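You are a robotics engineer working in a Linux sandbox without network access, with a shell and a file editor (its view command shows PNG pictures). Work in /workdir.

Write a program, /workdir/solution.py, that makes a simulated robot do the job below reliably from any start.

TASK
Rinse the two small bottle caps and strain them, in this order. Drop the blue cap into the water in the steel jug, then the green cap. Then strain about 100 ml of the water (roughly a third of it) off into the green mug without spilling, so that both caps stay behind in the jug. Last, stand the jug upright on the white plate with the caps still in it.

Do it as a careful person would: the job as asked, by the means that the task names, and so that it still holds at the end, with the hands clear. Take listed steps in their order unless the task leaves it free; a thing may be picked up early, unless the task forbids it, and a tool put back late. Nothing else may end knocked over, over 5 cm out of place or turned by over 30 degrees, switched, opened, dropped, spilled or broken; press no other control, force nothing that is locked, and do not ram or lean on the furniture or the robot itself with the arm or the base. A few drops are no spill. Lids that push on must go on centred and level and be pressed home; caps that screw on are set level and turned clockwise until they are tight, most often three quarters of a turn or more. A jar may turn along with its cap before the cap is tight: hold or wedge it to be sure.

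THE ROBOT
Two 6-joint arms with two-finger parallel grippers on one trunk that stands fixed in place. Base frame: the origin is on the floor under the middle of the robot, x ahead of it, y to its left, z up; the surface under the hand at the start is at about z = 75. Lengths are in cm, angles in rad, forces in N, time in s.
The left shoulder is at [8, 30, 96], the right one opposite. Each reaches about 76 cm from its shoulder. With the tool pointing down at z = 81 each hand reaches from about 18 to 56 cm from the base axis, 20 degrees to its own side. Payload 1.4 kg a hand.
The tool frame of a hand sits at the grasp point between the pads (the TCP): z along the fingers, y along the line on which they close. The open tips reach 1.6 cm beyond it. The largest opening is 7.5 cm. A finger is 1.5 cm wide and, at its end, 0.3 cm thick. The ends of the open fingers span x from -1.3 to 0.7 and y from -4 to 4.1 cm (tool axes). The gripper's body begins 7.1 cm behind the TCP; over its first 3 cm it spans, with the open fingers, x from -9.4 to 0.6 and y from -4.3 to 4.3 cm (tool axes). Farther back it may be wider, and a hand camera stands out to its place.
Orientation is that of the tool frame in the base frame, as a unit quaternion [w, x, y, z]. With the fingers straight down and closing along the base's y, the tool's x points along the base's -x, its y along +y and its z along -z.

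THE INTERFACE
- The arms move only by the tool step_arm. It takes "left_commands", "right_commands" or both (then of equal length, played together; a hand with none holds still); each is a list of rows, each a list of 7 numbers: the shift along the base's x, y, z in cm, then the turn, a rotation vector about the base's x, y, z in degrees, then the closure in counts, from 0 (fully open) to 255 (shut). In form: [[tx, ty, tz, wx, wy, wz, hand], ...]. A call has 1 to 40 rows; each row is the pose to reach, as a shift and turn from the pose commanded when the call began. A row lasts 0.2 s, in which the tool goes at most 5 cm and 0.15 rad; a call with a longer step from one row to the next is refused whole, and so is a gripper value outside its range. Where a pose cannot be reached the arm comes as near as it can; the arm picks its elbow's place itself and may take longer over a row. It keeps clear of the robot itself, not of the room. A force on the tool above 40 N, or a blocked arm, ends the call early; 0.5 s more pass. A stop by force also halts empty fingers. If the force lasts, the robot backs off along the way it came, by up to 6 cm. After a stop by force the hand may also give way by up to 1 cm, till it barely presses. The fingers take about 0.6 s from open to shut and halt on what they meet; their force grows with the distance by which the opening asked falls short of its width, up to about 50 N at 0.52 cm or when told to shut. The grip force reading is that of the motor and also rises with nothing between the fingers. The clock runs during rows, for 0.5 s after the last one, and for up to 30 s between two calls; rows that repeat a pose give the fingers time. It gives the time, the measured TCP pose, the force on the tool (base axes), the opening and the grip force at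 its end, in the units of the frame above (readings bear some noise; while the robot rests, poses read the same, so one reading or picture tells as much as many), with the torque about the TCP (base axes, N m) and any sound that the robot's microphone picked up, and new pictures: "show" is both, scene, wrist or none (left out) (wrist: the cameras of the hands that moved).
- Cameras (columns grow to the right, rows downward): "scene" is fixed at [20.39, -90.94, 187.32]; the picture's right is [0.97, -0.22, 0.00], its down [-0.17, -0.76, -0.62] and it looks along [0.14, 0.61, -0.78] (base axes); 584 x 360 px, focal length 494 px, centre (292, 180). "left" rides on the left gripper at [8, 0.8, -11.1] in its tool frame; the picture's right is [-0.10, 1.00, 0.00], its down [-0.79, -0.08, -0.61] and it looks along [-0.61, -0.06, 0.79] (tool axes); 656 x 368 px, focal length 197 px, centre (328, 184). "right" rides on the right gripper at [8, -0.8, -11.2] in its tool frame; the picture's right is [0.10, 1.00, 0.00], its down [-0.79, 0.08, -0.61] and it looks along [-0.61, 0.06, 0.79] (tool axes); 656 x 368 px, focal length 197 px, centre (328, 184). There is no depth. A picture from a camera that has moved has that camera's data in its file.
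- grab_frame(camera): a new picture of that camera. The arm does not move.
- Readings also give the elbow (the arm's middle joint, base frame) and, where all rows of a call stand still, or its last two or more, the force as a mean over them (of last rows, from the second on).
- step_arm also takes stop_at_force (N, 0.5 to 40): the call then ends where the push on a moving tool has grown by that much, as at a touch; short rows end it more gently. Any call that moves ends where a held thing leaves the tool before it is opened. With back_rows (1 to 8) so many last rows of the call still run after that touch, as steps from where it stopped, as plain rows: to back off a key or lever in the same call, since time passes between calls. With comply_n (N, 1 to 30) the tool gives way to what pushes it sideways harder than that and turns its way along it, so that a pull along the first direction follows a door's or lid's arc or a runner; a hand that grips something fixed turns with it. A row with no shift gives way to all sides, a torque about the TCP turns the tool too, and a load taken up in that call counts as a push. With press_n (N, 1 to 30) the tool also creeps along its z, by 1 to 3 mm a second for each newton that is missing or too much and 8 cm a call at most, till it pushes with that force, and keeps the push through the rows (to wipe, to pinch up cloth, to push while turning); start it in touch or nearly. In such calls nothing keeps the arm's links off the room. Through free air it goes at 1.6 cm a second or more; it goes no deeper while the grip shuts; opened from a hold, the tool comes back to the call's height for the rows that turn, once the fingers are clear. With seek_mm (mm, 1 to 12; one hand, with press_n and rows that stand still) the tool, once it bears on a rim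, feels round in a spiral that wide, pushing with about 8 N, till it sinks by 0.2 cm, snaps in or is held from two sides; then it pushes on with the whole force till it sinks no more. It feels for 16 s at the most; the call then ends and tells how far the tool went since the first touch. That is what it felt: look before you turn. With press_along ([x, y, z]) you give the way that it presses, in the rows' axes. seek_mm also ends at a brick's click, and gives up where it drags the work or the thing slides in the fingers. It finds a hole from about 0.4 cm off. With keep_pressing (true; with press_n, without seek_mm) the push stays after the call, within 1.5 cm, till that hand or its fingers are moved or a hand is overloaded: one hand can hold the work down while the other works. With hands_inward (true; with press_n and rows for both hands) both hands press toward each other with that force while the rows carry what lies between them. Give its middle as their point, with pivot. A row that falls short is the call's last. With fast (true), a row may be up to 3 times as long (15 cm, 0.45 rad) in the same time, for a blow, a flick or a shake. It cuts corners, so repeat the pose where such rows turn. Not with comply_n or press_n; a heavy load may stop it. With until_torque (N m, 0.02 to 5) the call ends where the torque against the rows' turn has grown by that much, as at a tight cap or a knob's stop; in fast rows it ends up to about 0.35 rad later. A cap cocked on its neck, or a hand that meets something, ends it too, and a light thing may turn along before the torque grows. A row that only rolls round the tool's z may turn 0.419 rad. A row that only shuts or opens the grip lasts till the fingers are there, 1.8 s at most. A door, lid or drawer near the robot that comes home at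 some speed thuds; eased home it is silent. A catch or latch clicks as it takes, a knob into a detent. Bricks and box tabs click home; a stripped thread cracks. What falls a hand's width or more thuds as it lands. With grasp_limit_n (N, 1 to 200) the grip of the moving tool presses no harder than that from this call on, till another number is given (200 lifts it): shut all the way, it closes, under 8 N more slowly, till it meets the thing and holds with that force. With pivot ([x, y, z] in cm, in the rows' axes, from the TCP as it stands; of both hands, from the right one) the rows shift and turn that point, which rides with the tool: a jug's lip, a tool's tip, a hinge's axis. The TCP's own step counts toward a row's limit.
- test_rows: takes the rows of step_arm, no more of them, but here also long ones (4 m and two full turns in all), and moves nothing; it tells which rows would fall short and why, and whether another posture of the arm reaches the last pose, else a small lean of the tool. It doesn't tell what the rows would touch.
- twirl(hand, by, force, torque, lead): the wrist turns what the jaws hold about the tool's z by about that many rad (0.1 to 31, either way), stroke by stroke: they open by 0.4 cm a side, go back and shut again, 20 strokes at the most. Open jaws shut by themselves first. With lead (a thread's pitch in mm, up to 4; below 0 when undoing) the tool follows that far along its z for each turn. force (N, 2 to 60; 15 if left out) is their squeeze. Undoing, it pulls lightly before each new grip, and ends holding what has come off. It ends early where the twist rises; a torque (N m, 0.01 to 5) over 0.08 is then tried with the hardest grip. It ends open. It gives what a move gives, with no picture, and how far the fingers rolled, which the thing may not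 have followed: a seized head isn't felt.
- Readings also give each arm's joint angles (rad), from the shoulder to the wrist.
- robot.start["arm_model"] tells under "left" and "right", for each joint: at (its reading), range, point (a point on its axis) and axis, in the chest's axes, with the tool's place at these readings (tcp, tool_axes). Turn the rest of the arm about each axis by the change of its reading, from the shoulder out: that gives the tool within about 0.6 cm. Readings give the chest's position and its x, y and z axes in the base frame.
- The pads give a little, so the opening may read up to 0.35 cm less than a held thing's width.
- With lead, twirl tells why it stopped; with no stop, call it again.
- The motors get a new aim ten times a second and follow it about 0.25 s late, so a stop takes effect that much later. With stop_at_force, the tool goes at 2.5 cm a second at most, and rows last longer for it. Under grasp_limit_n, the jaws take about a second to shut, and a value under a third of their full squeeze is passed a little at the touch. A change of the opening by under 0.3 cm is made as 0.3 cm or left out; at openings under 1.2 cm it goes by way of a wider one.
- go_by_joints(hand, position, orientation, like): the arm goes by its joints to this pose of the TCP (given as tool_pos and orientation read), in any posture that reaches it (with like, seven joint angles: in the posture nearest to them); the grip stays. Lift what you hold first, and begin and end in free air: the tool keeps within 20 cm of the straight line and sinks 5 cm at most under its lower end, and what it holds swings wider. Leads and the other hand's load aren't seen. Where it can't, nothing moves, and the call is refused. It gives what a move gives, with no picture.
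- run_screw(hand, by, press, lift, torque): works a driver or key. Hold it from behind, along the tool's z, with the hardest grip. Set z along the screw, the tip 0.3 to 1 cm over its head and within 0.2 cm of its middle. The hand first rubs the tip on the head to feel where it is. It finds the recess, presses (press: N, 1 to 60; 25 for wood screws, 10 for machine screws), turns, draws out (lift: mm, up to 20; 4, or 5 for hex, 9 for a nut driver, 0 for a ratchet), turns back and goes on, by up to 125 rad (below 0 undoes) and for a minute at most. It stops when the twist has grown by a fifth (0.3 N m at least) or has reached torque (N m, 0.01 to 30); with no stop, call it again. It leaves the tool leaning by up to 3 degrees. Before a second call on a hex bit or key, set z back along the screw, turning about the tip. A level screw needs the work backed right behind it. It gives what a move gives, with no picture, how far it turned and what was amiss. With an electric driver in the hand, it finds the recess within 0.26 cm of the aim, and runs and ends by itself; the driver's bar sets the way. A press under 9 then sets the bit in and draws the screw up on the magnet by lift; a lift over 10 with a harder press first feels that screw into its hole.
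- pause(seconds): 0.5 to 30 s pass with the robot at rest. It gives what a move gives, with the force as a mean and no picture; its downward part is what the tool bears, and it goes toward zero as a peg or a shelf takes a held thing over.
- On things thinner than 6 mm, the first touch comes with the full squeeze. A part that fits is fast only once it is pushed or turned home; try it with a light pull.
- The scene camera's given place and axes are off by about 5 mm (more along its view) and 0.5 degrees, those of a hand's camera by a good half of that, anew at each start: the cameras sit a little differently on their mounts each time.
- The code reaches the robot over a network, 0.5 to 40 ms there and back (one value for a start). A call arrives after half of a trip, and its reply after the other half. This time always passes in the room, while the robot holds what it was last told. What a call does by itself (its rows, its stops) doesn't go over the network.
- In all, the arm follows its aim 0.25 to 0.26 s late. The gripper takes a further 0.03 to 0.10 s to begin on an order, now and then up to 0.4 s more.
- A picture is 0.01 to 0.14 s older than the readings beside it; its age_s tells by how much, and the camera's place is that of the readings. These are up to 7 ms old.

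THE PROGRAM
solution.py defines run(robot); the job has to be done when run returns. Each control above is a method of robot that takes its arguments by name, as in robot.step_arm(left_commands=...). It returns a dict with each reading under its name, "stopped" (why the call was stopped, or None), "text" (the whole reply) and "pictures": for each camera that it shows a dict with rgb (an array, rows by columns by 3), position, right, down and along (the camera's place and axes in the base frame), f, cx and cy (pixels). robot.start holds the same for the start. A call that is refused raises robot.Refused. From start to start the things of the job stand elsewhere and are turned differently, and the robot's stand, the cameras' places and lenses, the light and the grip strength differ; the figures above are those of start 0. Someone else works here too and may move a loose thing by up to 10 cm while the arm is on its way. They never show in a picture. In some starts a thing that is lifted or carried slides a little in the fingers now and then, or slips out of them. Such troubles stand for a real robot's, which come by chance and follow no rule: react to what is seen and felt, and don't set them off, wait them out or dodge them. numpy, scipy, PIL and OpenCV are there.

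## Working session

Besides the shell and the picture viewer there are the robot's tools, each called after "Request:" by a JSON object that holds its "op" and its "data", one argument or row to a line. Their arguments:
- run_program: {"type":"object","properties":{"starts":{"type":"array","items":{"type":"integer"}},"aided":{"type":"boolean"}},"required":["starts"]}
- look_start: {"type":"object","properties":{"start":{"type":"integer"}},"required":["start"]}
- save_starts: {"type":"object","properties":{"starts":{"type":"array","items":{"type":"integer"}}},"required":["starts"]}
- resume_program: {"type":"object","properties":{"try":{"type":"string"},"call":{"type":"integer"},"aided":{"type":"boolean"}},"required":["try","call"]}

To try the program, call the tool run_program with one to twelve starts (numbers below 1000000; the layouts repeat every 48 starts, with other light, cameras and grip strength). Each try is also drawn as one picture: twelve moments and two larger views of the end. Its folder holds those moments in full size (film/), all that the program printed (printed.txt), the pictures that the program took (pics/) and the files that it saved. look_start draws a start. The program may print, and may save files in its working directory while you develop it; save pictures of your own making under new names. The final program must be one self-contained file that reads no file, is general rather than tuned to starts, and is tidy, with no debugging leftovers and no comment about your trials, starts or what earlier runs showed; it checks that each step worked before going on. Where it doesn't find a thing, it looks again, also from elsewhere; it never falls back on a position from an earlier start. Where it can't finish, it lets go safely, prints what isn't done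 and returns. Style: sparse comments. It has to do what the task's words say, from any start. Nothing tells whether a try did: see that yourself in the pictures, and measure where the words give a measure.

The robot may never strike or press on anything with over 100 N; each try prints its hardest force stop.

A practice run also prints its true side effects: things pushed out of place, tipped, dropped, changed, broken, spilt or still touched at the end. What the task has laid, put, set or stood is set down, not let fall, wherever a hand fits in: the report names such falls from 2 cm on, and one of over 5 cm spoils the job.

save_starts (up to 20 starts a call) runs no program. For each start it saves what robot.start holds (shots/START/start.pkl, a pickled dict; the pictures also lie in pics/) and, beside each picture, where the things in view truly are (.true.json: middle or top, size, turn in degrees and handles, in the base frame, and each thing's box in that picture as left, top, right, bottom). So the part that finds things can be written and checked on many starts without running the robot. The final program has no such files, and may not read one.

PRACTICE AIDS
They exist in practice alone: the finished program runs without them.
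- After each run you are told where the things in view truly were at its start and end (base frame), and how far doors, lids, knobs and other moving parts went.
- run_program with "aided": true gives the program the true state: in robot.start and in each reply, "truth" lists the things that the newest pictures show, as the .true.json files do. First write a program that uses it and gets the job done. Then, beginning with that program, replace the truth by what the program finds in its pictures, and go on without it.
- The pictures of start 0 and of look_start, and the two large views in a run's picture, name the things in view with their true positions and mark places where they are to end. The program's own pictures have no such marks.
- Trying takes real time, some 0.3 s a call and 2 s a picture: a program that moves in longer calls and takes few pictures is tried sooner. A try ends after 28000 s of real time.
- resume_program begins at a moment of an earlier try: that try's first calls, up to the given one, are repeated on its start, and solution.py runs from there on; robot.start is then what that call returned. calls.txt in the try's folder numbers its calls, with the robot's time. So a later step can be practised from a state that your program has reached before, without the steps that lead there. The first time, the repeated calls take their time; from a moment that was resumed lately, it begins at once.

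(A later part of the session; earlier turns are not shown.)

```bash
cd /workdir; cat dev/p1_*.py dev/p2_*.py
```

```text
# ---------------------------------------------------------------- cameras and self-calibration

class View:
    """A picture with the pose of its camera."""

    def __init__(self, picture):
        axes = np.array([picture["right"], picture["down"], picture["along"]]).T
        self.pose = frame(Rotation.from_matrix(axes).as_matrix(), picture["position"])
        self.rgb = np.asarray(picture["rgb"], np.float32)
        self.f, self.centre = picture["f"], np.array([picture["cx"], picture["cy"]]) - 0.5
        self.free = np.ones(self.rgb.shape[:2], np.uint8)
        self.cache = {}

    @property
    def eye(self):
        return self.pose[:3, 3]

    def pixels(self, points):
        q = (np.asarray(points) - self.eye) @ self.pose[:3, :3]
        return np.where(q[..., 2:] > 0.5, q[..., :2] / np.maximum(q[..., 2:], 0.5) * self.f + self.centre, -1e4)

    def rays(self, pixels):
        """Directions in the camera's own axes."""
        u = (np.asarray(pixels) - self.centre) / self.f
        return np.concatenate([u, np.ones(u.shape[:-1] + (1,))], axis=-1)

    def on_plane(self, pixels, z):
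        return hit_plane(self.pose, self.rays(pixels), z)

    def sample(self, image, points):
        """The image's values at a 2-d array of world points; 0 outside the picture."""
        u = self.pixels(points).astype(np.float32)
        return cv2.remap(image, u[..., 0], u[..., 1], cv2.INTER_LINEAR)

    def feature(self, name):
        """Brightness or a hue against the table's colour; NaN where the picture is masked."""
        if not self.cache:
            table = np.dstack([*np.mgrid[28:80:1.0, -45:45:1.0], np.full((52, 90), TABLE)])
            colours = self.sample(self.rgb, table)[self.sample(self.free.astype(np.float32), table) > 0.99]
            if len(colours) < 50:
                colours = self.rgb.reshape(-1, 3)
            white = np.median(colours[colours[:, 2] >= np.median(colours[:, 2])], axis=0)
            r, g, b = cv2.split(np.log(blur(self.rgb, 0.6) / white + 0.05))
            hues = {"blue": (b - np.maximum(r, g)) / 0.5, "green": (g - np.maximum(r, b)) / 0.3,
                    "pink": np.minimum(r - g, r + 2 * b - 3 * g) / 0.3}
            self.cache = {k: np.clip(1.3 * a - 0.3, 0, 1) for k, a in hues.items()}
            self.cache["light"] = (r + g + b) / 3
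            for a in self.cache.values():
                a[self.free == 0] = a[:2] = a[-2:] = a[:, :2] = a[:, -2:] = np.nan
        return self.cache[name]

    def probe(self, name, points):
        u = self.pixels(points).astype(np.float32)
        return cv2.remap(self.feature(name), u[..., 0], u[..., 1], cv2.INTER_LINEAR, borderMode=cv2.BORDER_REPLICATE)

    def outline(self, points, grow=0):
        """Mask of the convex hull of world points."""
        mask = np.zeros(self.rgb.shape[:2], np.uint8)
        u = self.pixels(points)
        u = u[u[:, 0] > -1e4]
        if len(u) > 2:
            hull = cv2.convexHull(np.round(np.clip(u, -5000, 5000)).astype(np.int32))
            cv2.fillConvexPoly(mask, hull, 1)
            if grow:
                cv2.polylines(mask, [hull], True, 1, 2 * grow)
        return mask

    def hide(self, balls):
        for centre, radius in zip(balls[:, :3], balls[:, 3] + 0.7):
            ray = centre - self.eye
            if np.linalg.norm(ray) > radius and unit(ray) @ self.pose[:3, 2] > 0.3:
                across = unit(np.cross(ray, self.pose[:3, 1]))
                disc = ring(radius, 0, 12) @ [across, np.cross(unit(ray), across), UP]
                self.free &= 1 - self.outline(centre + disc)

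    def without(self, things):
        """A copy in which these things are masked."""
        view = copy.copy(self)
        view.free, view.cache = self.free.copy(), {}
        for name, T in things.items():
            for x, radius, height in COLUMNS[name]:
                column = np.vstack([ring(radius, 0, 16), ring(radius, height, 16)]) + [x, 0, 0]
                view.free &= 1 - self.outline(apply(T, column), 2)
        return view


def hit_plane(pose, rays, z):
    d = rays @ pose[:3, :3].T
    return pose[:3, 3] + d * ((z - pose[2, 3]) / np.minimum(d[..., 2:], -1e-3))


def nudged(pose, x, pivot):
    return shifted(turned(pose, x[3:], pivot), x[:3])


class TableMap:
    """The grain of the table top as the scene camera sees it. Hand pictures are located on it."""
    STEP, ORIGIN, SIZE = 0.2, np.array([8.0, -75.0]), (460, 750)

    def __init__(self, scene):
        i, j = np.indices(self.SIZE)
        self.points = np.dstack([self.ORIGIN[0] + self.STEP * i, self.ORIGIN[1] + self.STEP * j,
                                 np.full(self.SIZE, TABLE)])
        self.grain, self.known = self.texture(scene, scene.pose, 9.0)

    def texture(self, view, pose, reach):
        """Fine detail of the picture laid out on the table, without dark things and hard edges."""
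        height = pose[2, 3] - TABLE
        points = apply(view.pose @ inverse(pose), self.points)
        light = np.log(view.rgb @ np.float32([0.25, 0.3, 0.45]) + 4)
        light = view.sample(blur(light, max(0.3, 0.35 * view.f * self.STEP / height)), points)
        ok = view.sample(view.free.astype(np.float32), points) > 0.99
        ok &= np.linalg.norm(self.points[..., :2] - pose[:2, 3], axis=2) < reach * height
        if ok.any():
            ok &= light > np.percentile(light[ok], 70) - 0.7
        edge = np.hypot(*np.gradient(blur(light, 1.2))) > 0.035
        w = (cv2.dilate((edge | ~ok).astype(np.uint8), np.ones((5, 5))) == 0).astype(np.float32)

        def mean(a, sigma):
            return blur(a * w, sigma) / (blur(w, sigma) + 1e-4)

        detail = mean(light, 1.2) - mean(light, 5)
        return np.clip(detail / (np.sqrt(mean(detail ** 2, 15)) + 1e-3), -2.5, 2.5) * w, w

    def patches(self, view, pose, reach, half, span, stride):
        """Centres of textured patches and their correlation with the map over all shifts up to span."""
        grain, w = self.texture(view, pose, reach)
        size, pad = 2 * half + 1, half + span
        usable = (cv2.blur(w, (size, size)) > 0.45) & (cv2.blur(self.known, (size, size)) > 0.3)
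        centres, scores = [], []
        for i, j in np.argwhere(usable[pad:-pad:stride, pad:-pad:stride]) * stride + pad:
            own = np.s_[i - half:i + half + 1, j - half:j + half + 1]
            around = self.grain[i - pad:i + pad + 1, j - pad:j + pad + 1]
            scores.append(cv2.matchTemplate(around, grain[own], cv2.TM_CCORR) / size ** 2)
            centres.append(self.points[own][w[own] > 0].mean(axis=0))
        return np.array(centres), np.array(scores)

    def search(self, view, pivot, spread):
        """Coarse camera pose: the one for which most patches agree with the map."""
        pose, span = view.pose, 35
        centres, scores = self.patches(view, pose, 2.0, 20, span, 20)
        if len(centres) < 4:
            return pose
        scores = np.array([np.maximum(blur(s, 1.5), 0) ** 2 for s in scores])

        def merit(X):
            R = Rotation.from_rotvec(X[:, 3:]).as_matrix()
            eye = (pivot + R @ (pose[:3, 3] - pivot) + X[:, :3])[:, None]
            d = (centres - pose[:3, 3]) @ R.transpose(0, 2, 1)
            hits = eye + d * (TABLE - eye[..., 2:]) / np.minimum(d[..., 2:], -1e-3)
            k = np.clip(np.round((hits - centres) / self.STEP) + span, 0, 2 * span).astype(int)
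            return scores[np.arange(len(centres)), k[..., 0], k[..., 1]].sum(axis=1)

        dice = np.random.default_rng(0)
        X = dice.normal(size=(20000, 6)) * spread
        for scale in (0.3, 0.2, 0.1, 0.05):
            X = X[np.argsort(-merit(X))[:100]]
            X = np.vstack([X, np.repeat(X, 30, axis=0) + dice.normal(size=(3000, 6)) * spread * scale])
        return nudged(pose, X[np.argmax(merit(X))], pivot)

    def locate(self, view, pivot, doubt):
        """Corrects view.pose; doubt is its error (cm, rad). Gives matched rays and table points, or None."""
        spread = np.repeat(doubt, 3)
        pose = self.search(view, pivot, spread)
        x = np.r_[apply(pose @ inverse(view.pose), pivot) - pivot, rotvec(pose[:3, :3] @ view.pose[:3, :3].T)]
        for span in (8, 4):
            centres, scores = self.patches(view, pose, 2.5, 15, span, 12)
            found = [(c, peak(s)) for c, s in zip(centres, scores)]
            found = [(c, p) for c, p in found if p is not None and p[2] > 0.15]
            if len(found) < 12:
                return None
            seen, peaks = (np.array(a) for a in zip(*found))
            rays = (seen - pose[:3, 3]) @ pose[:3, :3]
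            seen[:, :2] += (peaks[:, :2] - span) * self.STEP

            def misses(x):
                return (hit_plane(nudged(view.pose, x, pivot), rays, TABLE) - seen)[:, :2] * peaks[:, 2:] / 0.04

            for scale in (span / 2, 1.0):
                x = least_squares(lambda x: np.r_[misses(x).ravel(), x / spread], x, loss="cauchy", f_scale=scale,
                                  x_scale=spread).x
            pose = nudged(view.pose, x, pivot)
        good = np.linalg.norm(misses(x), axis=1) / peaks[:, 2] * 0.04 < 0.2
        if good.sum() < max(12, 0.2 * len(centres)):
            return None
        view.pose = pose
        return rays[good], seen[good]


def peak(score):
    """Sub-pixel row, column and height of an inner maximum."""
    i, j = np.unravel_index(np.argmax(score), score.shape)
    if not (0 < i < score.shape[0] - 1 and 0 < j < score.shape[1] - 1):
        return None
    return (i + vertex(*score[i - 1:i + 2, j]), j + vertex(*score[i, j - 1:j + 2]), score[i, j])


def vertex(a, b, c):
    return (c - a) / (2 * (2 * b - a - c) + 1e-9)


class Calibration:
    """Errors of the arms and of the cameras' mounts, fitted to hand pictures located on the table."""
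    FLEX = np.array([0.0, 0.001, 0.001, 0.009, 0.009, 0.0])
    PLAY = np.array([-0.0025, -0.001, 0.0, 0.0, -0.0004, -0.0004])
    SLOP = np.array([0.0, 0.0, 0.0, 0.003, 0.0035, 0.0])
    # Per arm: joint offsets, camera shift and turn, shift and tilt of the arm's foot.
    ARM_SPREAD = [0.02] * 3 + [0.04] * 3 + [0.3] * 3 + [0.004] * 3 + [0.25] * 3 + [0.015] * 2
    # The scene camera's shift and turn, further flex, and the two arms.
    SPREAD = np.array([0.6] * 3 + [0.009] * 3 + [0.0007, 0.001, 0.004] + 2 * ARM_SPREAD)
    UNMODELLED = np.array([0.08] * 3 + [0.0025] * 3)

    def __init__(self, kinematics):
        self.kinematics = kinematics
        self.x = np.zeros(len(self.SPREAD))
        self.shots = []
        self.scene = self.scene_given = self.map = None

    def begin(self, scene):
        self.scene, self.scene_given, self.map = scene, scene.pose, TableMap(scene)

    def own(self, name, x=None):
        x = self.x if x is None else x
        return x[9:26] if name == "left" else x[26:43]

    def bias(self, name, torques, ways, x=None):
        """True joint angles less those read; ways tells in which sense each joint last turned."""
        x = self.x if x is None else x
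        flex = self.FLEX + np.r_[0, x[6:9], x[8], 0]
        return self.own(name, x)[:6] + flex * torques + self.SLOP * np.tanh(torques / 0.1) + self.PLAY * ways

    def mount(self, name, given, x=None):
        m = self.own(name, x)[6:12]
        return given @ frame(rot(m[3:]), m[:3])

    def foot(self, name, x=None):
        return nudged(np.eye(4), np.r_[self.own(name, x)[12:], 0], self.kinematics[name].point[0])

    def count(self, name):
        return sum(shot[0] == name for shot in self.shots)

    def doubt(self, name):
        n = self.count(name)
        return (1.2, 0.06) if n == 0 else (0.8, 0.03) if n < 5 else (0.4, 0.015)

    def add(self, name, state, given_mount, pose, rays, points):
        keep = np.linspace(0, len(rays) - 1, min(len(rays), 50)).astype(int)
        rays, points = rays[keep], points[keep]
        tcp = (pose @ inverse(given_mount))[:3, 3]
        sway = np.array([(hit_plane(nudged(pose, d, tcp), rays, TABLE) - hit_plane(pose, rays, TABLE))[:, :2].ravel()
                         for d in np.diag(self.UNMODELLED)])
        weight = np.linalg.inv(np.linalg.cholesky(sway.T @ sway + 0.15 ** 2 * np.eye(sway.shape[1])))
        self.shots.append((name, state, given_mount, rays, apply(inverse(self.scene.pose), points), weight))

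    def misses(self, x):
        scene = nudged(self.scene_given, x[:6], self.scene_given[:3, 3])
        out = [x / self.SPREAD]
        for name, (q, torques, ways), given, rays, scene_rays, weight in self.shots:
            tool = self.foot(name, x) @ self.kinematics[name].fk(q + self.bias(name, torques, ways, x))
            miss = hit_plane(tool @ self.mount(name, given, x), rays, TABLE) - hit_plane(scene, scene_rays, TABLE)
            out.append(weight @ miss[:, :2].ravel())
        return np.concatenate(out)

    def fit(self):
        steps = 3 if len(self.shots) < 12 else 2
        self.x = least_squares(self.misses, self.x, x_scale=self.SPREAD, max_nfev=steps + 1, loss="soft_l1",
                               f_scale=2).x
        self.scene.pose = nudged(self.scene_given, self.x[:6], self.scene_given[:3, 3])
        self.map = TableMap(self.scene)


# ---------------------------------------------------------------- shapes and free paths

CAP_SIZE = {"blue": (1.6, 1.3), "green": (1.35, 1.1)}
MUG_RADIUS, MUG_HEIGHT, MUG_BORE, MUG_FLOOR = 3.9, 9.5, 3.55, 0.85
PLATE_RADIUS, PLATE_HEIGHT, PLATE_FLOOR = 9.9, 2.0, 0.6
JUG_HEIGHT, JUG_MOUTH, JUG_FOOT, JUG_SPOUT = 11.0, 3.45, 4.3, 4.4
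JUG_WALL, JUG_FLOOR, JUG_KG = 0.1, 0.3, 0.18
# The jug's and the mug's own x points to the handle.
STRAP_WIDTH, EAR_WIDTH = 1.5, 1.4
JUG_LIP = np.array([-JUG_SPOUT, 0, JUG_HEIGHT])
JUG_STRAP = np.array([[3.6, 0, 9.1], [4.5, 0, 9.55], [5.5, 0, 9.7], [6.5, 0, 9.5], [7.3, 0, 8.9], [7.85, 0, 8.0],
                      [8.0, 0, 7.2], [7.8, 0, 6.1], [7.2, 0, 5.0], [6.3, 0, 4.0], [5.3, 0, 3.35], [4.3, 0, 3.05]])
MUG_EAR = np.array([[4.3, 0, 7.9], [5.5, 0, 8.1], [6.7, 0, 7.3], [7.2, 0, 5.9], [6.9, 0, 4.4], [5.9, 0, 3.2],
                    [4.5, 0, 2.5]])
# Upright cylinders that enclose each thing: offset along its x, radius, height.
COLUMNS = {"jug": [(0, JUG_FOOT, 6), (0, 3.8, JUG_HEIGHT), (-3.4, 1.1, JUG_HEIGHT), (5, 1.1, 9.8), (7, 1.1, 9.6)],
           "mug": [(0, MUG_RADIUS, MUG_HEIGHT), (5, 1.2, 8.7), (6.7, 1.1, 8.3)],
           "plate": [(0, PLATE_RADIUS, PLATE_HEIGHT)],
           "blue": [(0, *CAP_SIZE["blue"])], "green": [(0, *CAP_SIZE["green"])]}


def jug_radius(h):
    return np.maximum(JUG_FOOT - 0.09 * h, JUG_MOUTH)


JUG_SKIN = np.vstack([ring(jug_radius(h), h, 16) for h in (0, 2, 4, 6, 7.5, 9, JUG_HEIGHT)] + [JUG_LIP, JUG_STRAP])


def jug_rim(n):
    """Points on the rim and their outward directions."""
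    a = (np.arange(n) + 0.5) * 2 * np.pi / n - np.pi
    a = a - 0.3 * np.sin(a)
    r = JUG_MOUTH - 0.06 + (JUG_SPOUT - JUG_MOUTH - 0.04) * np.exp(-(a / 0.38) ** 2)
    points = np.column_stack([-r * np.cos(a), r * np.sin(a), np.full(n, JUG_HEIGHT - 0.1)])
    out = np.cross(UP, np.roll(points, -1, axis=0) - np.roll(points, 1, axis=0))
    return points, out / np.linalg.norm(out, axis=1, keepdims=True)


def water_kept(J):
    """Millilitres that the jug can hold in this pose. Its narrow spout lets little out before the round rim would."""
    up = J[2, :3]
    level = (ring(JUG_MOUTH + 0.1, JUG_HEIGHT - 0.1, 180) @ up).min()
    z = np.arange(JUG_FLOOR + 0.025, JUG_HEIGHT, 0.05)
    r = jug_radius(z) - JUG_WALL
    s = np.clip((level - up[2] * z) / (np.hypot(up[0], up[1]) + 1e-4) / r, -1, 1)
    return 0.05 * np.sum(r * r * (np.arccos(-s) + s * np.sqrt(1 - s * s)))


def drooped(angle):
    """The motion of a jug that slides by turning about the pads on its handle, spout downward."""
    return turned(np.eye(4), [0, -angle, 0], np.array([7.4, 0, 8.0]))


def hand_balls(width):
    """Balls (x, y, z, radius) that fill the hand and its camera, in the tool frame."""
    balls = [(x, s * (width / 2 + y), z, r) for s in (-1, 1)
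             for x, y, z, r in ((0, 0.1, 0.9, 0.7), (-0.6, 0.2, -0.6, 1.1), (-1.2, 0.5, -2.6, 1.7), (-2.2, 0.9, -5.2, 2.6))]
    balls += [(x, y, -9, 2.3) for x in (-7.4, -4.4, -1.4) for y in (-3, 0, 3)]
    return np.array(balls + [(-4.4, 0, -12.5, 3.6), (3, 0, -12.3, 1.5), (8, 0, -11.3, 2.4)])


def hand_hulls(width):
    """Convex point sets that cover the hand in its own camera's picture."""
    finger = np.array([[0.75, 0, 1.6], [-0.7, 0, 1.6], [-4.7, 0, -4.3], [-6, 0, -7], [0.75, 0, -7], [0.75, 0.3, 1.6],
                       [0.75, 2.9, -5.0], [0.75, 2.6, -7], [-4.4, 3.6, -4.6], [-5.5, 3.2, -7]]) + [0, width / 2, 0]
    body = np.array([[x, y, z] for x in (-9.4, 0.6) for y in (-4.5, 4.5) for z in (-6.6, -12)])
    return finger, finger * [1, -1, 1], body


def arm_balls(kin, q, width):
    """Balls for a whole arm, in the base frame."""
    P, _, T = kin.places(q)
    hand = hand_balls(width)
    wrist = apply(T, kin.wrist)
    links = np.vstack([np.linspace(P[1], P[2], 5)[2:], np.linspace(P[2], P[3], 6)[1:], wrist,
                       wrist + 4.5 * unit(P[4] - wrist)])
    return np.vstack([np.column_stack([apply(T, hand[:, :3]), hand[:, 3]]),
                      np.column_stack([links, np.full(len(links), 4.2)])])


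class Obstacles:
    """Things on the table, the robot's own stand and the other arm."""

    def __init__(self, things, balls):
        self.columns = np.array([[*apply(T, [x, 0, 0])[:2], r, T[2, 3] + h]
                                 for name, T in things.items() for x, r, h in COLUMNS[name]] + [[0, 0, 6, 200]])
        self.balls = balls

    def room(self, balls):
        """Least distance of balls from anything but the table top."""
        P, r, C = balls[:, :3], balls[:, 3], self.columns
        side = np.linalg.norm(P[:, None, :2] - C[:, :2], axis=2) - C[:, 2]
        over = P[:, 2:] - C[:, 3]
        things = np.hypot(np.maximum(side, 0), np.maximum(over, 0)) + np.minimum(np.maximum(side, over), 0)
        stand = np.maximum.reduce([P[:, 0] - 15, abs(P[:, 1]) - 45, P[:, 2] - 92])
        return min((np.minimum(things.min(axis=1), stand) - r).min(), self.from_arm(balls).min() - 1.5)

    def from_arm(self, balls):
        return np.linalg.norm(balls[:, None, :3] - self.balls[:, :3], axis=2) - self.balls[:, 3] - balls[:, 3:]


def headroom(balls):
    return (balls[:, 2] - balls[:, 3]).min() - TABLE


def route(start, goal, weights, slack, detour, tries=300):
    """Corners of a short path along which slack stays above zero, or no worse than at the nearer end."""
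    ends = min(slack(start), 0), min(slack(goal), 0)

    def length(a, b):
        return np.linalg.norm((a - b) * weights)

    def free(a, b):
        steps = np.linspace(a, b, int(length(a, b) / 1.5) + 2)[1:-1]
        for x in steps[np.argsort(np.arange(len(steps)) % 4, kind="stable")]:
            allowed = min(0, ends[0] + 0.15 * length(x, start), ends[1] + 0.15 * length(x, goal))
            if slack(x) < allowed - 0.2:
                return False
        return True

    if free(start, goal):
        return [start, goal]
    dice = np.random.default_rng(0)
    vias = sorted((detour(dice) for _ in range(tries)), key=lambda v: length(start, v) + length(v, goal))
    first, last = [], []
    for via in vias:
        if slack(via) > 0:
            a, b = free(start, via), free(via, goal)
            if a and b:
                return [start, via, goal]
            first += [via] * a
            last += [via] * b
    for a in first[:8]:
        for b in last[:8]:
            if free(a, b):
                return [start, a, b, goal]
    return None
```

```bash
cd /workdir; cat dev/p3_*.py
```

```text
# ---------------------------------------------------------------- finding things

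# An edge is (feature, full contrast, weight, points, outward directions), in the thing's own frame and as seen from
# the given eyes. The feature is higher inside it. With a negative contrast it is higher outside or on the edge itself;
# with a tuple, on either side.

def arc(eyes, radius, z, near, n):
    """The part of a circle that faces the eye, or the rest of it."""
    half = np.arccos(np.minimum(radius / (np.hypot(eyes[:, :1], eyes[:, 1:2]) + 1e-6), 0.9))
    a = np.arctan2(eyes[:, 1:2], eyes[:, :1])
    a = a + half * np.linspace(-0.9, 0.9, n) if near else a + np.pi + (np.pi - half) * np.linspace(-0.9, 0.9, n)
    out = np.dstack([np.cos(a), np.sin(a), np.zeros_like(a)])
    return out * radius + UP * z, out


def flanks(eyes, radii, heights):
    half = np.arccos(np.minimum(radii / (np.hypot(eyes[:, :1], eyes[:, 1:2]) + 1e-6), 1))
    a = np.arctan2(eyes[:, 1:2], eyes[:, :1]) + np.hstack([half, -half])
    out = np.dstack([np.cos(a), np.sin(a), np.zeros_like(a)])
    return out * np.tile(radii, 2)[:, None] + UP * np.tile(heights, 2)[:, None], out


def both_sides(points, width):
    sides = np.repeat([[0, 1, 0], [0, -1, 0]], len(points), axis=0)
    return np.vstack([points, points]) + sides * width / 2, sides


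def cap_edges(name, eyes):
    radius, height = CAP_SIZE[name]
    return [(name, 1, 1, *arc(eyes, radius, 0, True, 8)), (name, 1, 1, *arc(eyes, radius, height, False, 8))]


def mug_edges(name, eyes):
    heights = np.linspace(1.5, MUG_HEIGHT - 1, 6)
    return [("green", 1, 1, *flanks(eyes, np.full(6, MUG_RADIUS), heights)),
            ("green", 1, 0.5, *arc(eyes, MUG_RADIUS - 0.2, 0, True, 8)),
            ("green", -1, 1, *arc(eyes, MUG_RADIUS - 0.1, MUG_HEIGHT, True, 12)),
            ("green", 1, 0.4, *both_sides(MUG_EAR[1:6], EAR_WIDTH))]


def plate_edges(name, eyes):
    return [("pink", 1, 1, ring(1.9, PLATE_FLOOR, 12), ring(1, 0, 12)),
            ("light", (0.25,), 1, ring(PLATE_RADIUS, PLATE_HEIGHT, 36), ring(1, 0, 36))]


def jug_edges(name, eyes):
    return [("light", -0.7, 1, *jug_rim(40)), ("light", (0.5,), 0.25, *both_sides(JUG_STRAP[1:8], STRAP_WIDTH))]


EDGES = {"blue": cap_edges, "green": cap_edges, "mug": mug_edges, "plate": plate_edges, "jug": jug_edges}


def agreement(view, name, poses, reach):
    """How well each pose explains a picture, and the share of its edges that is in sight."""
    R, p = poses[:, :3, :3].transpose(0, 2, 1), poses[:, None, :3, 3]
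    eyes = ((view.eye - p) @ poses[:, :3, :3])[:, 0]
    reach = np.maximum(reach, 1.1 * np.linalg.norm(eyes, axis=1) / view.f)[:, None, None]
    score = seen = total = 0
    for feature, contrast, weight, points, out in EDGES[name](name, eyes):
        inner, outer = (view.probe(feature, (points + side * out * reach) @ R + p) for side in (-1, 1))
        if isinstance(contrast, tuple):
            step = abs(inner - outer) / contrast[0]
        elif contrast < 0:
            step = (inner - np.maximum(outer, view.probe(feature, points @ R + p))) / contrast
        else:
            step = (inner - outer) / contrast
        step = np.tanh(1.5 * step)
        score = score + weight * np.nan_to_num(step).mean(axis=1)
        seen = seen + weight * np.isfinite(step).mean(axis=1)
        total += weight
    return score / total, seen / total


def rating(views, name, poses, reach):
    """The mean agreement over the views that show the thing; it falls where less than one does."""
    score, seen = np.sum([agreement(view, name, poses, reach) for view in views], axis=0)
    return score / np.maximum(seen, 0.8)


def upright(X):
    poses = np.tile(np.eye(4), (len(X), 1, 1))
    poses[:, :3, :3] = Rotation.from_rotvec(X[:, 3:] * UP).as_matrix()
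    poses[:, :3, 3] = X[:, :3]
    return poses


def grid(*axes):
    return np.stack(np.meshgrid(*axes, indexing="ij"), axis=-1).reshape(-1, len(axes))


def find(views, name, around=None, span=12.0, yaw=None):
    """The best standing pose of a thing and its rating, anywhere on the table or around a place."""
    step = 0.7 if name in CAP_SIZE else 1.0
    low, high = ((16, -55), (92, 58)) if around is None else (around[:2] - span, around[:2] + span + 0.01)
    X = grid(np.arange(low[0], high[0], step), np.arange(low[1], high[1], step), [TABLE], [yaw or 0.0])
    reach = 0.8 * step
    X = X[np.argsort(-rating(views, name, upright(X), reach))[:40]]
    turn = rad(15) * (name in ("jug", "mug") and yaw is None)
    if turn:
        X = (X[:, None] + grid([0], [0], [0], np.arange(24) * turn)).reshape(-1, 4)
    for keep in (30, 12, 6, 3, 2, 1):
        X = X[np.argsort(-rating(views, name, upright(X), reach))[:keep]]
        step, turn, reach = step * 0.5, turn * 0.55, max(reach * 0.6, 0.2)
        around = np.array([-1, 0, 1])
        X = (X[:, None] + grid(around * step, around * step, [0], around * turn if turn else [0])).reshape(-1, 4)
    poses = upright(X)
    best = poses[np.argmax(rating(views, name, poses, reach))]
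    return best, rating(views, name, best[None], 0.6 if name == "plate" else 0.4)[0]


def find_near(views, name, T):
    """The best pose close to T with the same heading, its rating, and the share of the thing that is hidden."""
    T, score = find(views, name, T[:3, 3], 0.5, bearing(T[:3, 0]))
    return T, score, max(1 - sum(agreement(view, name, T[None], 0.4)[1][0] for view in views) / 0.8, 0)


def jug_droop(view, expected):
    """The droop that explains where the holding hand's camera, placed in the jug's frame, sees the jug's foot."""
    angles = expected + rad(np.arange(-7, 17, 0.2))
    foot = np.array([heading(a) * JUG_FOOT for a in np.linspace(-1, 1, 61)])
    strip = view.sample(np.log(view.rgb + 10), np.array([apply(drooped(a), foot) for a in angles]))
    edge = np.tanh(np.linalg.norm(np.gradient(blur(strip, 1.0), axis=0), axis=2) / 0.1).mean(axis=1)
    k = np.argmax((edge - 0.6 * abs(angles - expected))[:-16])
    if edge[k] < np.median(edge) + 0.12:
        return None
    # The foot is bevelled, and only its outer side looks the same in any light.
    fall = np.maximum(-np.gradient(edge), 0)[k:k + 16] * (edge[k:k + 16] < 0.75 * edge[k])
    return np.average(angles[k:k + 16], weights=fall ** 2 + 1e-9)


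def through_mouth(view, T, radius, height, points):
    """Whether points inside a vessel, given in its frame, can be seen through its mouth."""
    eye = apply(inverse(T), view.eye)
    at_rim = points + (eye - points) * (height - points[..., 2:]) / (eye[2] - points[..., 2:])
    inside = np.hypot(at_rim[..., 0], at_rim[..., 1]) < radius - 0.3
    return inside & (view.sample(view.free, apply(T, points)) > 0)


def fit_bore(view, T):
    """The mug's pose, shifted a little so that the inner edge of its rim matches this one picture."""
    points, out = ring(MUG_BORE, MUG_HEIGHT, 90), ring(1, 0, 90)
    grey = np.where(view.free, blur(view.rgb.mean(axis=2), 0.7), np.float32("nan"))
    for reach in (0.5, 0.3, 0.2):
        offsets = np.arange(-reach, reach + 0.01, 0.02)
        across = apply(T, points[:, None] + out[:, None] * offsets[:, None])
        slope = np.nan_to_num(np.gradient(blur(view.sample(grey, across), 1.0), axis=1))
        seen, weight = offsets[np.argmax(slope, axis=1)], np.clip(20 * slope.max(axis=1), 0, 16)
        x = least_squares(lambda x: np.r_[np.arcsinh((out[:, :2] @ x - seen) * weight), x / 0.4], np.zeros(2)).x
        T = shifted(T, T[:3, :2] @ x)
    return T


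MUG_LEVELS = np.arange(1.0, 5.1, 0.05)


def blue_steps(view, T):
    """For each level, how much bluer the mug's far wall is below it than above; NaN where it is out of sight."""
    T, half = fit_bore(view, T), 14
    heights = MUG_LEVELS[0] + 0.05 * np.arange(-half, len(MUG_LEVELS) + half)
    around = bearing(apply(inverse(T), view.eye)) + np.pi + np.linspace(-1, 1, 41)
    wall = np.array([heading(a) * MUG_BORE for a in around]) + heights[:, None, None] * UP
    r, _, b = cv2.split(view.sample(np.log(view.rgb + 8), apply(T, wall)))
    tint = np.where(through_mouth(view, T, MUG_BORE, MUG_HEIGHT, wall), cv2.blur(b - r, (5, 1)), np.nan)
    kernel = np.clip(np.arange(half, -half - 1, -1) / 5, -1, 1)
    steps = sliding_window_view(tint, len(kernel), axis=0) @ kernel / kernel[:half].sum()
    return np.array([np.nanmedian(row) if np.isfinite(row).sum() >= 10 else np.nan for row in steps])


def mug_water(curves):
    """The millilitres that blue steps from several pictures show, 0 if there is no water line, or None if in doubt."""
    counts = np.isfinite(curves).sum(axis=0)
    steps = np.nansum(curves, axis=0) / np.maximum(counts, 2)
    k = np.argmax(steps)
    near = abs(MUG_LEVELS - MUG_LEVELS[k]) < 0.9
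    if steps[k] < 0.04:
        return 0.0 if counts[8:].min() > 2 else None
    if steps[~near].max() > 0.7 * steps[k] or counts[max(k - 4, 0)] < 2:
        return None
    level = np.average(MUG_LEVELS[near], weights=np.maximum(steps[near] - 0.7 * steps[k], 0))
    return np.pi * MUG_BORE ** 2 * (level - MUG_FLOOR)


def shows_inside(view, J, name):
    """How plainly the jug's floor shows a dark disc with the tint of a cap; from 2 on it is one."""
    points = grid(np.arange(-4, 4, 0.1), np.arange(-4, 4, 0.1), [2.5]).reshape(80, 80, 3)
    seen = through_mouth(view, J, JUG_MOUTH - JUG_WALL, JUG_HEIGHT, points)
    seen &= np.linalg.norm(points[..., :2], axis=2) < 3.9
    colours = view.sample(np.log(blur(view.rgb, 1.0) + 8), apply(J, points)) * seen[..., None]
    radius = np.linalg.norm(points[20:61, 20:61, :2], axis=2) / CAP_SIZE[name][0]
    means, shares = [], []
    for zone in (radius < 0.7, (radius > 1) & (radius < 1.25)):
        kernel = np.float32(zone / zone.sum())
        shares.append(cv2.filter2D(np.float32(seen), -1, kernel, borderType=cv2.BORDER_CONSTANT))
        means.append(cv2.filter2D(colours, -1, kernel, borderType=cv2.BORDER_CONSTANT) / (shares[-1][..., None] + 1e-3))
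    r, g, b = cv2.split(means[0] - means[1])
    tint = b - g if name == "blue" else 2 * g - r - b
    return np.max(np.minimum(tint / 0.015, -g / 0.04) * (shares[0] > 0.7) * (shares[1] > 0.4))
```

```bash
cd /workdir; cat dev/p0_*.py dev/p4_*.py
```

```text
import copy
from collections import namedtuple

import cv2
import numpy as np
from numpy.lib.stride_tricks import sliding_window_view
from scipy.optimize import least_squares
from scipy.spatial.transform import Rotation

TABLE = 75.0
UP = np.array([0.0, 0.0, 1.0])
rad = np.radians


# ---------------------------------------------------------------- geometry

def rot(vec):
    return cv2.Rodrigues(np.asarray(vec, float))[0]


def rotvec(R):
    return Rotation.from_matrix(R).as_rotvec()


def unit(v):
    v = np.asarray(v, float)
    return v / np.linalg.norm(v)


def frame(R, p):
    T = np.eye(4)
    T[:3, :3], T[:3, 3] = R, p
    return T


def inverse(T):
    return frame(T[:3, :3].T, -T[:3, :3].T @ T[:3, 3])


def apply(T, points):
    return np.asarray(points, float) @ T[:3, :3].T + T[:3, 3]


def shifted(T, by):
    return frame(T[:3, :3], T[:3, 3] + by)


def turned(T, vec, pivot):
    R = rot(vec)
    return frame(R @ T[:3, :3], pivot + R @ (T[:3, 3] - pivot))


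def gap(A, B):
    """Distance and angle between two poses."""
    return np.linalg.norm(A[:3, 3] - B[:3, 3]), np.linalg.norm(rotvec(A[:3, :3] @ B[:3, :3].T))


def between(A, B, step, turn):
    """Poses along the straight way from A to B, without A."""
    v, d = rotvec(B[:3, :3] @ A[:3, :3].T), B[:3, 3] - A[:3, 3]
    n = int(max(np.linalg.norm(d) / step, np.linalg.norm(v) / turn)) + 1
    return [frame(rot(v * s) @ A[:3, :3], A[:3, 3] + d * s) for s in np.arange(1, n + 1) / n]


def wrap(a):
    return (a + np.pi) % (2 * np.pi) - np.pi


def heading(a):
    return np.array([np.cos(a), np.sin(a), 0.0])


def bearing(v):
    return np.arctan2(v[1], v[0])


def standing(xy, yaw=0.0, lift=0.0):
    return frame(rot(UP * yaw), [xy[0], xy[1], TABLE + lift])


def tool_pose(pos, azimuth, lean):
    """Fingers leaning from straight down toward the azimuth, with the camera trailing."""
    z = heading(azimuth) * np.sin(lean) - UP * np.cos(lean)
    y = heading(azimuth + np.pi / 2)
    return frame(np.column_stack([np.cross(y, z), y, z]), pos)


def tips_at(pos, azimuth, lean):
    T = tool_pose(pos, azimuth, lean)
    return shifted(T, -1.6 * T[:3, 2])


def ring(radius, z, n=48):
    a = np.arange(n) * 2 * np.pi / n
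    return np.column_stack([radius * np.cos(a), radius * np.sin(a), np.full(n, z)])


def blur(a, sigma):
    return cv2.GaussianBlur(a, (0, 0), sigma)


class Kinematics:
    """Six joints: a yaw, three parallel pitches, a wrist yaw and a roll."""
    JOINTS = [0, 1, 3, 4, 5, 6]

    def __init__(self, model, chest):
        J = self.JOINTS
        self.at = np.array(model["at"])[J]
        self.range = np.array(model["range"])[J]
        self.point = P = np.array(model["point"])[J] + chest
        self.axis = A = np.array([unit(model["axis"][j]) for j in J])
        axes = Rotation.from_matrix(np.array(model["tool_axes"]).T).as_matrix()
        self.home = frame(axes, np.array(model["tcp"]) + chest)
        self.base = P[0] * [1, 1, 0]
        out = np.cross(A[1], UP)
        self.yaw0 = bearing(out)
        wrist = P[5] + A[5] * ((P[4] - P[5]) @ A[5])
        flat = [np.array([(p - self.base) @ out, p[2]]) for p in (P[1], P[2], P[3], wrist)]
        links = np.diff(flat, axis=0)
        self.shoulder = flat[0]
        self.length = np.linalg.norm(links, axis=1)
        self.slope0 = np.arctan2(links[:, 1], links[:, 0])
        self.wrist = apply(inverse(self.home), wrist)
        self.swing0 = np.arcsin(axes[:, 2] @ A[1])
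        self.swing_sign = np.sign(np.cross(A[4], axes[:, 2]) @ A[1])
        self.roll_sign = np.sign(A[5] @ axes[:, 2])

    def chain(self, q):
        T, out = np.eye(4), []
        for p, a, d in zip(self.point, self.axis, q - self.at):
            R = rot(a * d)
            T = T @ frame(R, p - R @ p)
            out.append(T)
        return out

    def fk(self, q):
        return self.chain(q)[-1] @ self.home

    def ik(self, T):
        """Elbow-up joint angles for a tool pose, or None beyond the reach."""
        z = T[:3, 2]
        w = apply(T, self.wrist) - self.base
        yaw = bearing(w)
        c, s = np.cos(yaw), np.sin(yaw)
        swing = np.arcsin(np.clip(z[1] * c - z[0] * s, -1, 1))
        pitch = wrap(np.arctan2(z[2], z[0] * c + z[1] * s) + np.pi / 2) - np.pi / 2
        a, b, hand = self.length
        d = np.array([np.hypot(w[0], w[1]) - hand * np.cos(pitch), w[2] - hand * np.sin(pitch)]) - self.shoulder
        cos_bend = (d @ d - a * a - b * b) / (2 * a * b)
        if abs(cos_bend) > 1:
            return None
        bend = np.arccos(cos_bend)
        upper = bearing(d) + np.arctan2(b * np.sin(bend), a + b * cos_bend)
        drop = self.slope0 - [upper, upper - bend, pitch]
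        q = self.at + [wrap(yaw - self.yaw0) * self.axis[0, 2], drop[0], drop[1] - drop[0], drop[2] - drop[1],
                       (swing - self.swing0) * self.swing_sign, 0]
        M = self.fk(q)[:3, :3].T @ T[:3, :3]
        q[5] = wrap(q[5] + self.roll_sign * np.arctan2(M[1, 0], M[0, 0]))
        return q

    def margin(self, q):
        """Room to the nearest joint stop; a straight elbow counts as one."""
        bend = self.slope0[0] - self.slope0[1] + q[2] - self.at[2]
        return min((q - self.range[:, 0]).min(), (self.range[:, 1] - q).min(), 0.5 * (bend - 0.1))

    def places(self, q):
        """Joint points, joint axes and the tool pose."""
        chain = self.chain(q)
        return (np.array([apply(T, p) for T, p in zip(chain, self.point)]),
                np.array([T[:3, :3] @ a for T, a in zip(chain, self.axis)]), chain[-1] @ self.home)

    def torques(self, q, load=0.0, load_at=(0, 0, 0)):
        """Rough gravity torques (N m), with a load (kg) at a place in the tool frame."""
        P, A, T = self.places(q)
        masses = [(1.2, (P[1] + P[2]) / 2, 2), (1.0, (P[2] + P[3]) / 2, 3), (0.4, P[3], 3), (0.4, P[4], 4),
                  (0.7, apply(T, [-4, 0, -10]), 6), (load, apply(T, load_at), 6)]
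        out = np.zeros(6)
        for kg, c, n in masses:
            r = c - P[:n]
            out[:n] += 0.098 * kg * (r[:, 0] * A[:n, 1] - r[:, 1] * A[:n, 0])
        return out


# ---------------------------------------------------------------- arms

class Trouble(Exception):
    """A step that did not work."""


class Arm:
    """Moves in calibrated poses; joint angles are always those that the motors read."""
    WEIGHTS = np.array([45, 45, 35, 22, 17, 10])
    # How far the joints yield (rad per N m) to the arm's own weight and to a load.
    SAG = np.array([0, 0, 0, 0.006, 0.006, 0])
    GIVE = np.array([0.014, 0.014, 0.014, 0.1, 0.1, 0.1])

    def __init__(self, cell, name):
        self.cell, self.name, self.kin, self.cal = cell, name, cell.kinematics[name], cell.calibration
        self.side = 1 if name == "left" else -1
        self.friction = rad([0.2, 0.55, 0.28, 0.2, 0.3, 0.3])
        self.ways = np.zeros(6)
        self.closure = 0
        self.load, self.load_at = 0.0, np.zeros(3)
        self.rest = tool_pose(self.polar(28, rad(-50), 100), self.side * rad(50), 0)
        w, x, y, z = self.reading("orientation")
        tool = frame(Rotation.from_quat([x, y, z, w]).as_matrix(), self.reading("tool_pos"))
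        self.given_mount = inverse(tool) @ View(cell.last["pictures"][name]).pose

    def reading(self, what):
        return self.cell.last[f"{self.name}_{what}"]

    @property
    def other(self):
        return self.cell.arms["right" if self.name == "left" else "left"]

    @property
    def q(self):
        return np.array(self.reading("joint angles"))[Kinematics.JOINTS]

    @property
    def width(self):
        return self.reading("gripper_width")

    @property
    def mount(self):
        return self.cal.mount(self.name, self.given_mount)

    @property
    def pose(self):
        return self.fk(self.q, self.ways)

    def torques(self, q):
        return self.kin.torques(q, self.load, self.load_at)

    def bias(self, q, ways=0):
        return self.cal.bias(self.name, self.torques(q), ways)

    def fk(self, q, ways=0):
        return self.cal.foot(self.name) @ self.kin.fk(q + self.bias(q, ways))

    def ik(self, T, ways=0):
        q = self.kin.ik(inverse(self.cal.foot(self.name)) @ T)
        return None if q is None else q - self.bias(q, ways)

    def balls(self, q, width=None):
        balls = arm_balls(self.kin, q + self.bias(q), self.width if width is None else width)
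        return np.column_stack([apply(self.cal.foot(self.name), balls[:, :3]), balls[:, 3]])

    def polar(self, radius, inward, z):
        return self.kin.base + heading(-self.side * inward) * radius + UP * z

    def distance(self, point):
        return np.linalg.norm((point - self.kin.base)[:2])

    def outward(self, point):
        return bearing(point - self.kin.base)

    def step(self, rows, **options):
        robot = self.cell.robot
        try:
            self.cell.last = robot.step_arm(**{self.name + "_commands": rows}, **options)
        except robot.Refused as refusal:
            raise Trouble(f"a move was refused: {refusal}")
        return self.cell.last["stopped"]

    def aim(self, q, ways, load):
        """The pose to command so that friction and weight leave the joints at q."""
        own = self.kin.torques(q)
        extra = self.kin.torques(q, load, self.load_at) - own
        return self.kin.fk(q + self.friction * ways + self.SAG * own - self.GIVE * extra)

    def follow(self, path, load=None):
        """Goes through a list of joint angles, one a row, while what it bears changes to load."""
        q, ways = self.q, self.ways
        aims = [self.aim(q, ways, self.load)]
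        loads = np.linspace(self.load, self.load if load is None else load, len(path) + 1)[1:]
        for goal, kg in zip(path, loads):
            q, ways = goal, np.clip(ways + (goal - q) / 0.002, -1, 1)
            aims += between(aims[-1], self.aim(q, ways, kg), 4.8, 0.145)
        aims.append(aims[-1])
        reversal, self.ways, self.load = ways - self.ways, ways, loads[-1]
        for i in range(0, len(aims) - 1, 40):
            R, p = aims[i][:3, :3], aims[i][:3, 3]
            stopped = self.step([[*(T[:3, 3] - p).tolist(), *np.degrees(rotvec(T[:3, :3] @ R.T)).tolist(), self.closure]
                                 for T in aims[i + 1:i + 41]])
            if stopped:
                raise Trouble(f"the {self.name} arm was stopped: {stopped}")
        if not self.closure:
            self.friction = np.clip(self.friction + 0.06 * reversal * np.clip(q - self.q, -0.01, 0.01), 0, 0.02)

    def through(self, poses, load=None):
        path = [self.q]
        for T in poses:
            q = self.ik(T, self.ways)
            if q is None or self.kin.margin(q) < -0.01:
                raise Trouble(f"the {self.name} arm cannot reach that far")
            path += list(np.linspace(path[-1], q, int(abs(q - path[-1]).max() / 0.15) + 2)[1:])
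        self.follow(path[1:], load)

    def line(self, T, step=2.5, turn=0.1, load=None):
        self.through(between(self.pose, T, step, turn), load)

    def settle(self, T, tolerance=0.15):
        for _ in range(3):
            distance, angle = gap(self.pose, T)
            if distance < tolerance and angle < tolerance / 15:
                break
            self.line(T, 0.8, 0.04)

    def slack(self, q, obstacles, keep, floor, width=None):
        """Above zero where the arm stays clear of things by keep, of the table by floor, and of its joint stops."""
        if q is None:
            return -9.0
        margin = 30 * (self.kin.margin(q) - 0.04)
        if margin < -1:
            return margin
        balls = self.balls(q, width)
        low = headroom(balls) - floor
        return min(obstacles.room(balls) - keep, margin, low if low < 0 else 3.0)

    def effort(self, poses, obstacles, width):
        """A cost for close work at these poses: it grows as the room shrinks, and is infinite where there is none."""
        least = 3.0
        for T in poses:
            least = min(least, self.slack(self.ik(T), obstacles, 0.8, 0.0, width))
            if least < 0:
                return np.inf
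        return (3 - least) ** 2

    def travel(self, T, keep=4.0):
        """Goes to a pose by a free path."""
        obstacles = self.cell.obstacles(self)
        start, goal = self.q, self.ik(T)

        def slack(q):
            return self.slack(q, obstacles, keep, keep)

        def detour(dice):
            return (start + (goal - start) * dice.uniform() + dice.normal(size=6) * [0.25, 0.3, 0.3, 0.4, 0.3, 0.3]
                    + [0, -0.2, -0.1, -0.1, 0, 0])

        corners = goal is not None and route(start, goal, self.WEIGHTS, slack, detour)
        if not corners:
            raise Trouble(f"no free path for the {self.name} arm")
        path = []
        for a, b in zip(corners, corners[1:]):
            rows = max(abs(b - a)[[0, 4, 5]].sum() + abs((b - a)[1:4].sum()), abs(b - a) @ self.WEIGHTS / 35) / 0.12
            path += list(np.linspace(a, b, int(rows) + 2)[1:])
        self.follow(path)

    def rise(self, height):
        """Goes straight up till the tool is that far above the table."""
        T = self.pose
        if T[2, 3] < TABLE + height:
            self.line(shifted(T, UP * min(TABLE + height - T[2, 3], 13)))

    def park(self):
        if gap(self.pose, self.rest)[0] > 4:
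            self.travel(self.rest)

    def jaws(self, width, force=200):
        self.closure = int(round(255 * np.clip(1 - width / 7.5, 0, 1)))
        self.step([[0] * 6 + [self.closure]] * 3, grasp_limit_n=force)

    def look(self, learn=False):
        """A hand picture; with learn, the table in it also refines the calibration."""
        view = View(self.cell.robot.grab_frame(camera=self.name)["pictures"][self.name])
        tool = self.pose
        view.pose = tool @ self.mount
        view.hide(self.other.balls(self.other.q))
        for hull in hand_hulls(self.width):
            view.free &= 1 - view.outline(apply(tool, hull), 5)
        if learn:
            bare = view.without(self.cell.things)
            found = self.cal.map.locate(bare, tool[:3, 3], self.cal.doubt(self.name))
            if found:
                self.cal.add(self.name, (self.q, self.torques(self.q), self.ways), self.given_mount, bare.pose, *found)
                self.cal.fit()
                view.pose = self.pose @ self.mount
        return view

    def vantage(self, target, distance, slant):
        """A tool pose from which the camera sees the target, with the slant of its view in a range; or None."""
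        dice, obstacles = np.random.default_rng(len(self.cell.visits)), self.cell.obstacles(self)
        hand, here, options = inverse(self.mount), self.q, []
        for _ in range(2500):
            tilt, farther = dice.uniform(*slant), dice.uniform(1, 1.6)
            back = heading(dice.uniform(-np.pi, np.pi)) * np.sin(tilt) + UP * np.cos(tilt)
            ray = unit([dice.uniform(-0.8, 0.8), dice.uniform(-0.52, -0.42), 1])
            R = rot(back * dice.uniform(-np.pi, np.pi)) @ rot(unit(np.cross(ray, -back)) * np.arccos(-ray @ back))
            eye = target + back * distance * farther
            T = frame(R, eye) @ hand
            q = self.ik(T)
            if q is not None and self.kin.margin(q) > 0.08:
                stale = sum(np.linalg.norm(eye - old) < 8 for old in self.cell.visits)
                cost = np.linalg.norm((q - here) * self.WEIGHTS) + 60 * abs(ray[0]) + 100 * farther + 60 * stale
                options.append((cost, q, eye, T))
        aimed_at = [name for name, T in self.cell.things.items() if np.linalg.norm((T[:3, 3] - target)[:2]) < 4]
        screens = self.cell.obstacles(self, aimed_at)
        for _, q, eye, T in sorted(options, key=lambda option: option[0]):
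            sight = np.column_stack([np.linspace(eye, target, 12)[:-2], np.linspace(0, 1.5, 10)])
            if self.slack(q, obstacles, 3.5, 8) > 0 and screens.room(sight) > 0:
                return T
        return None
```

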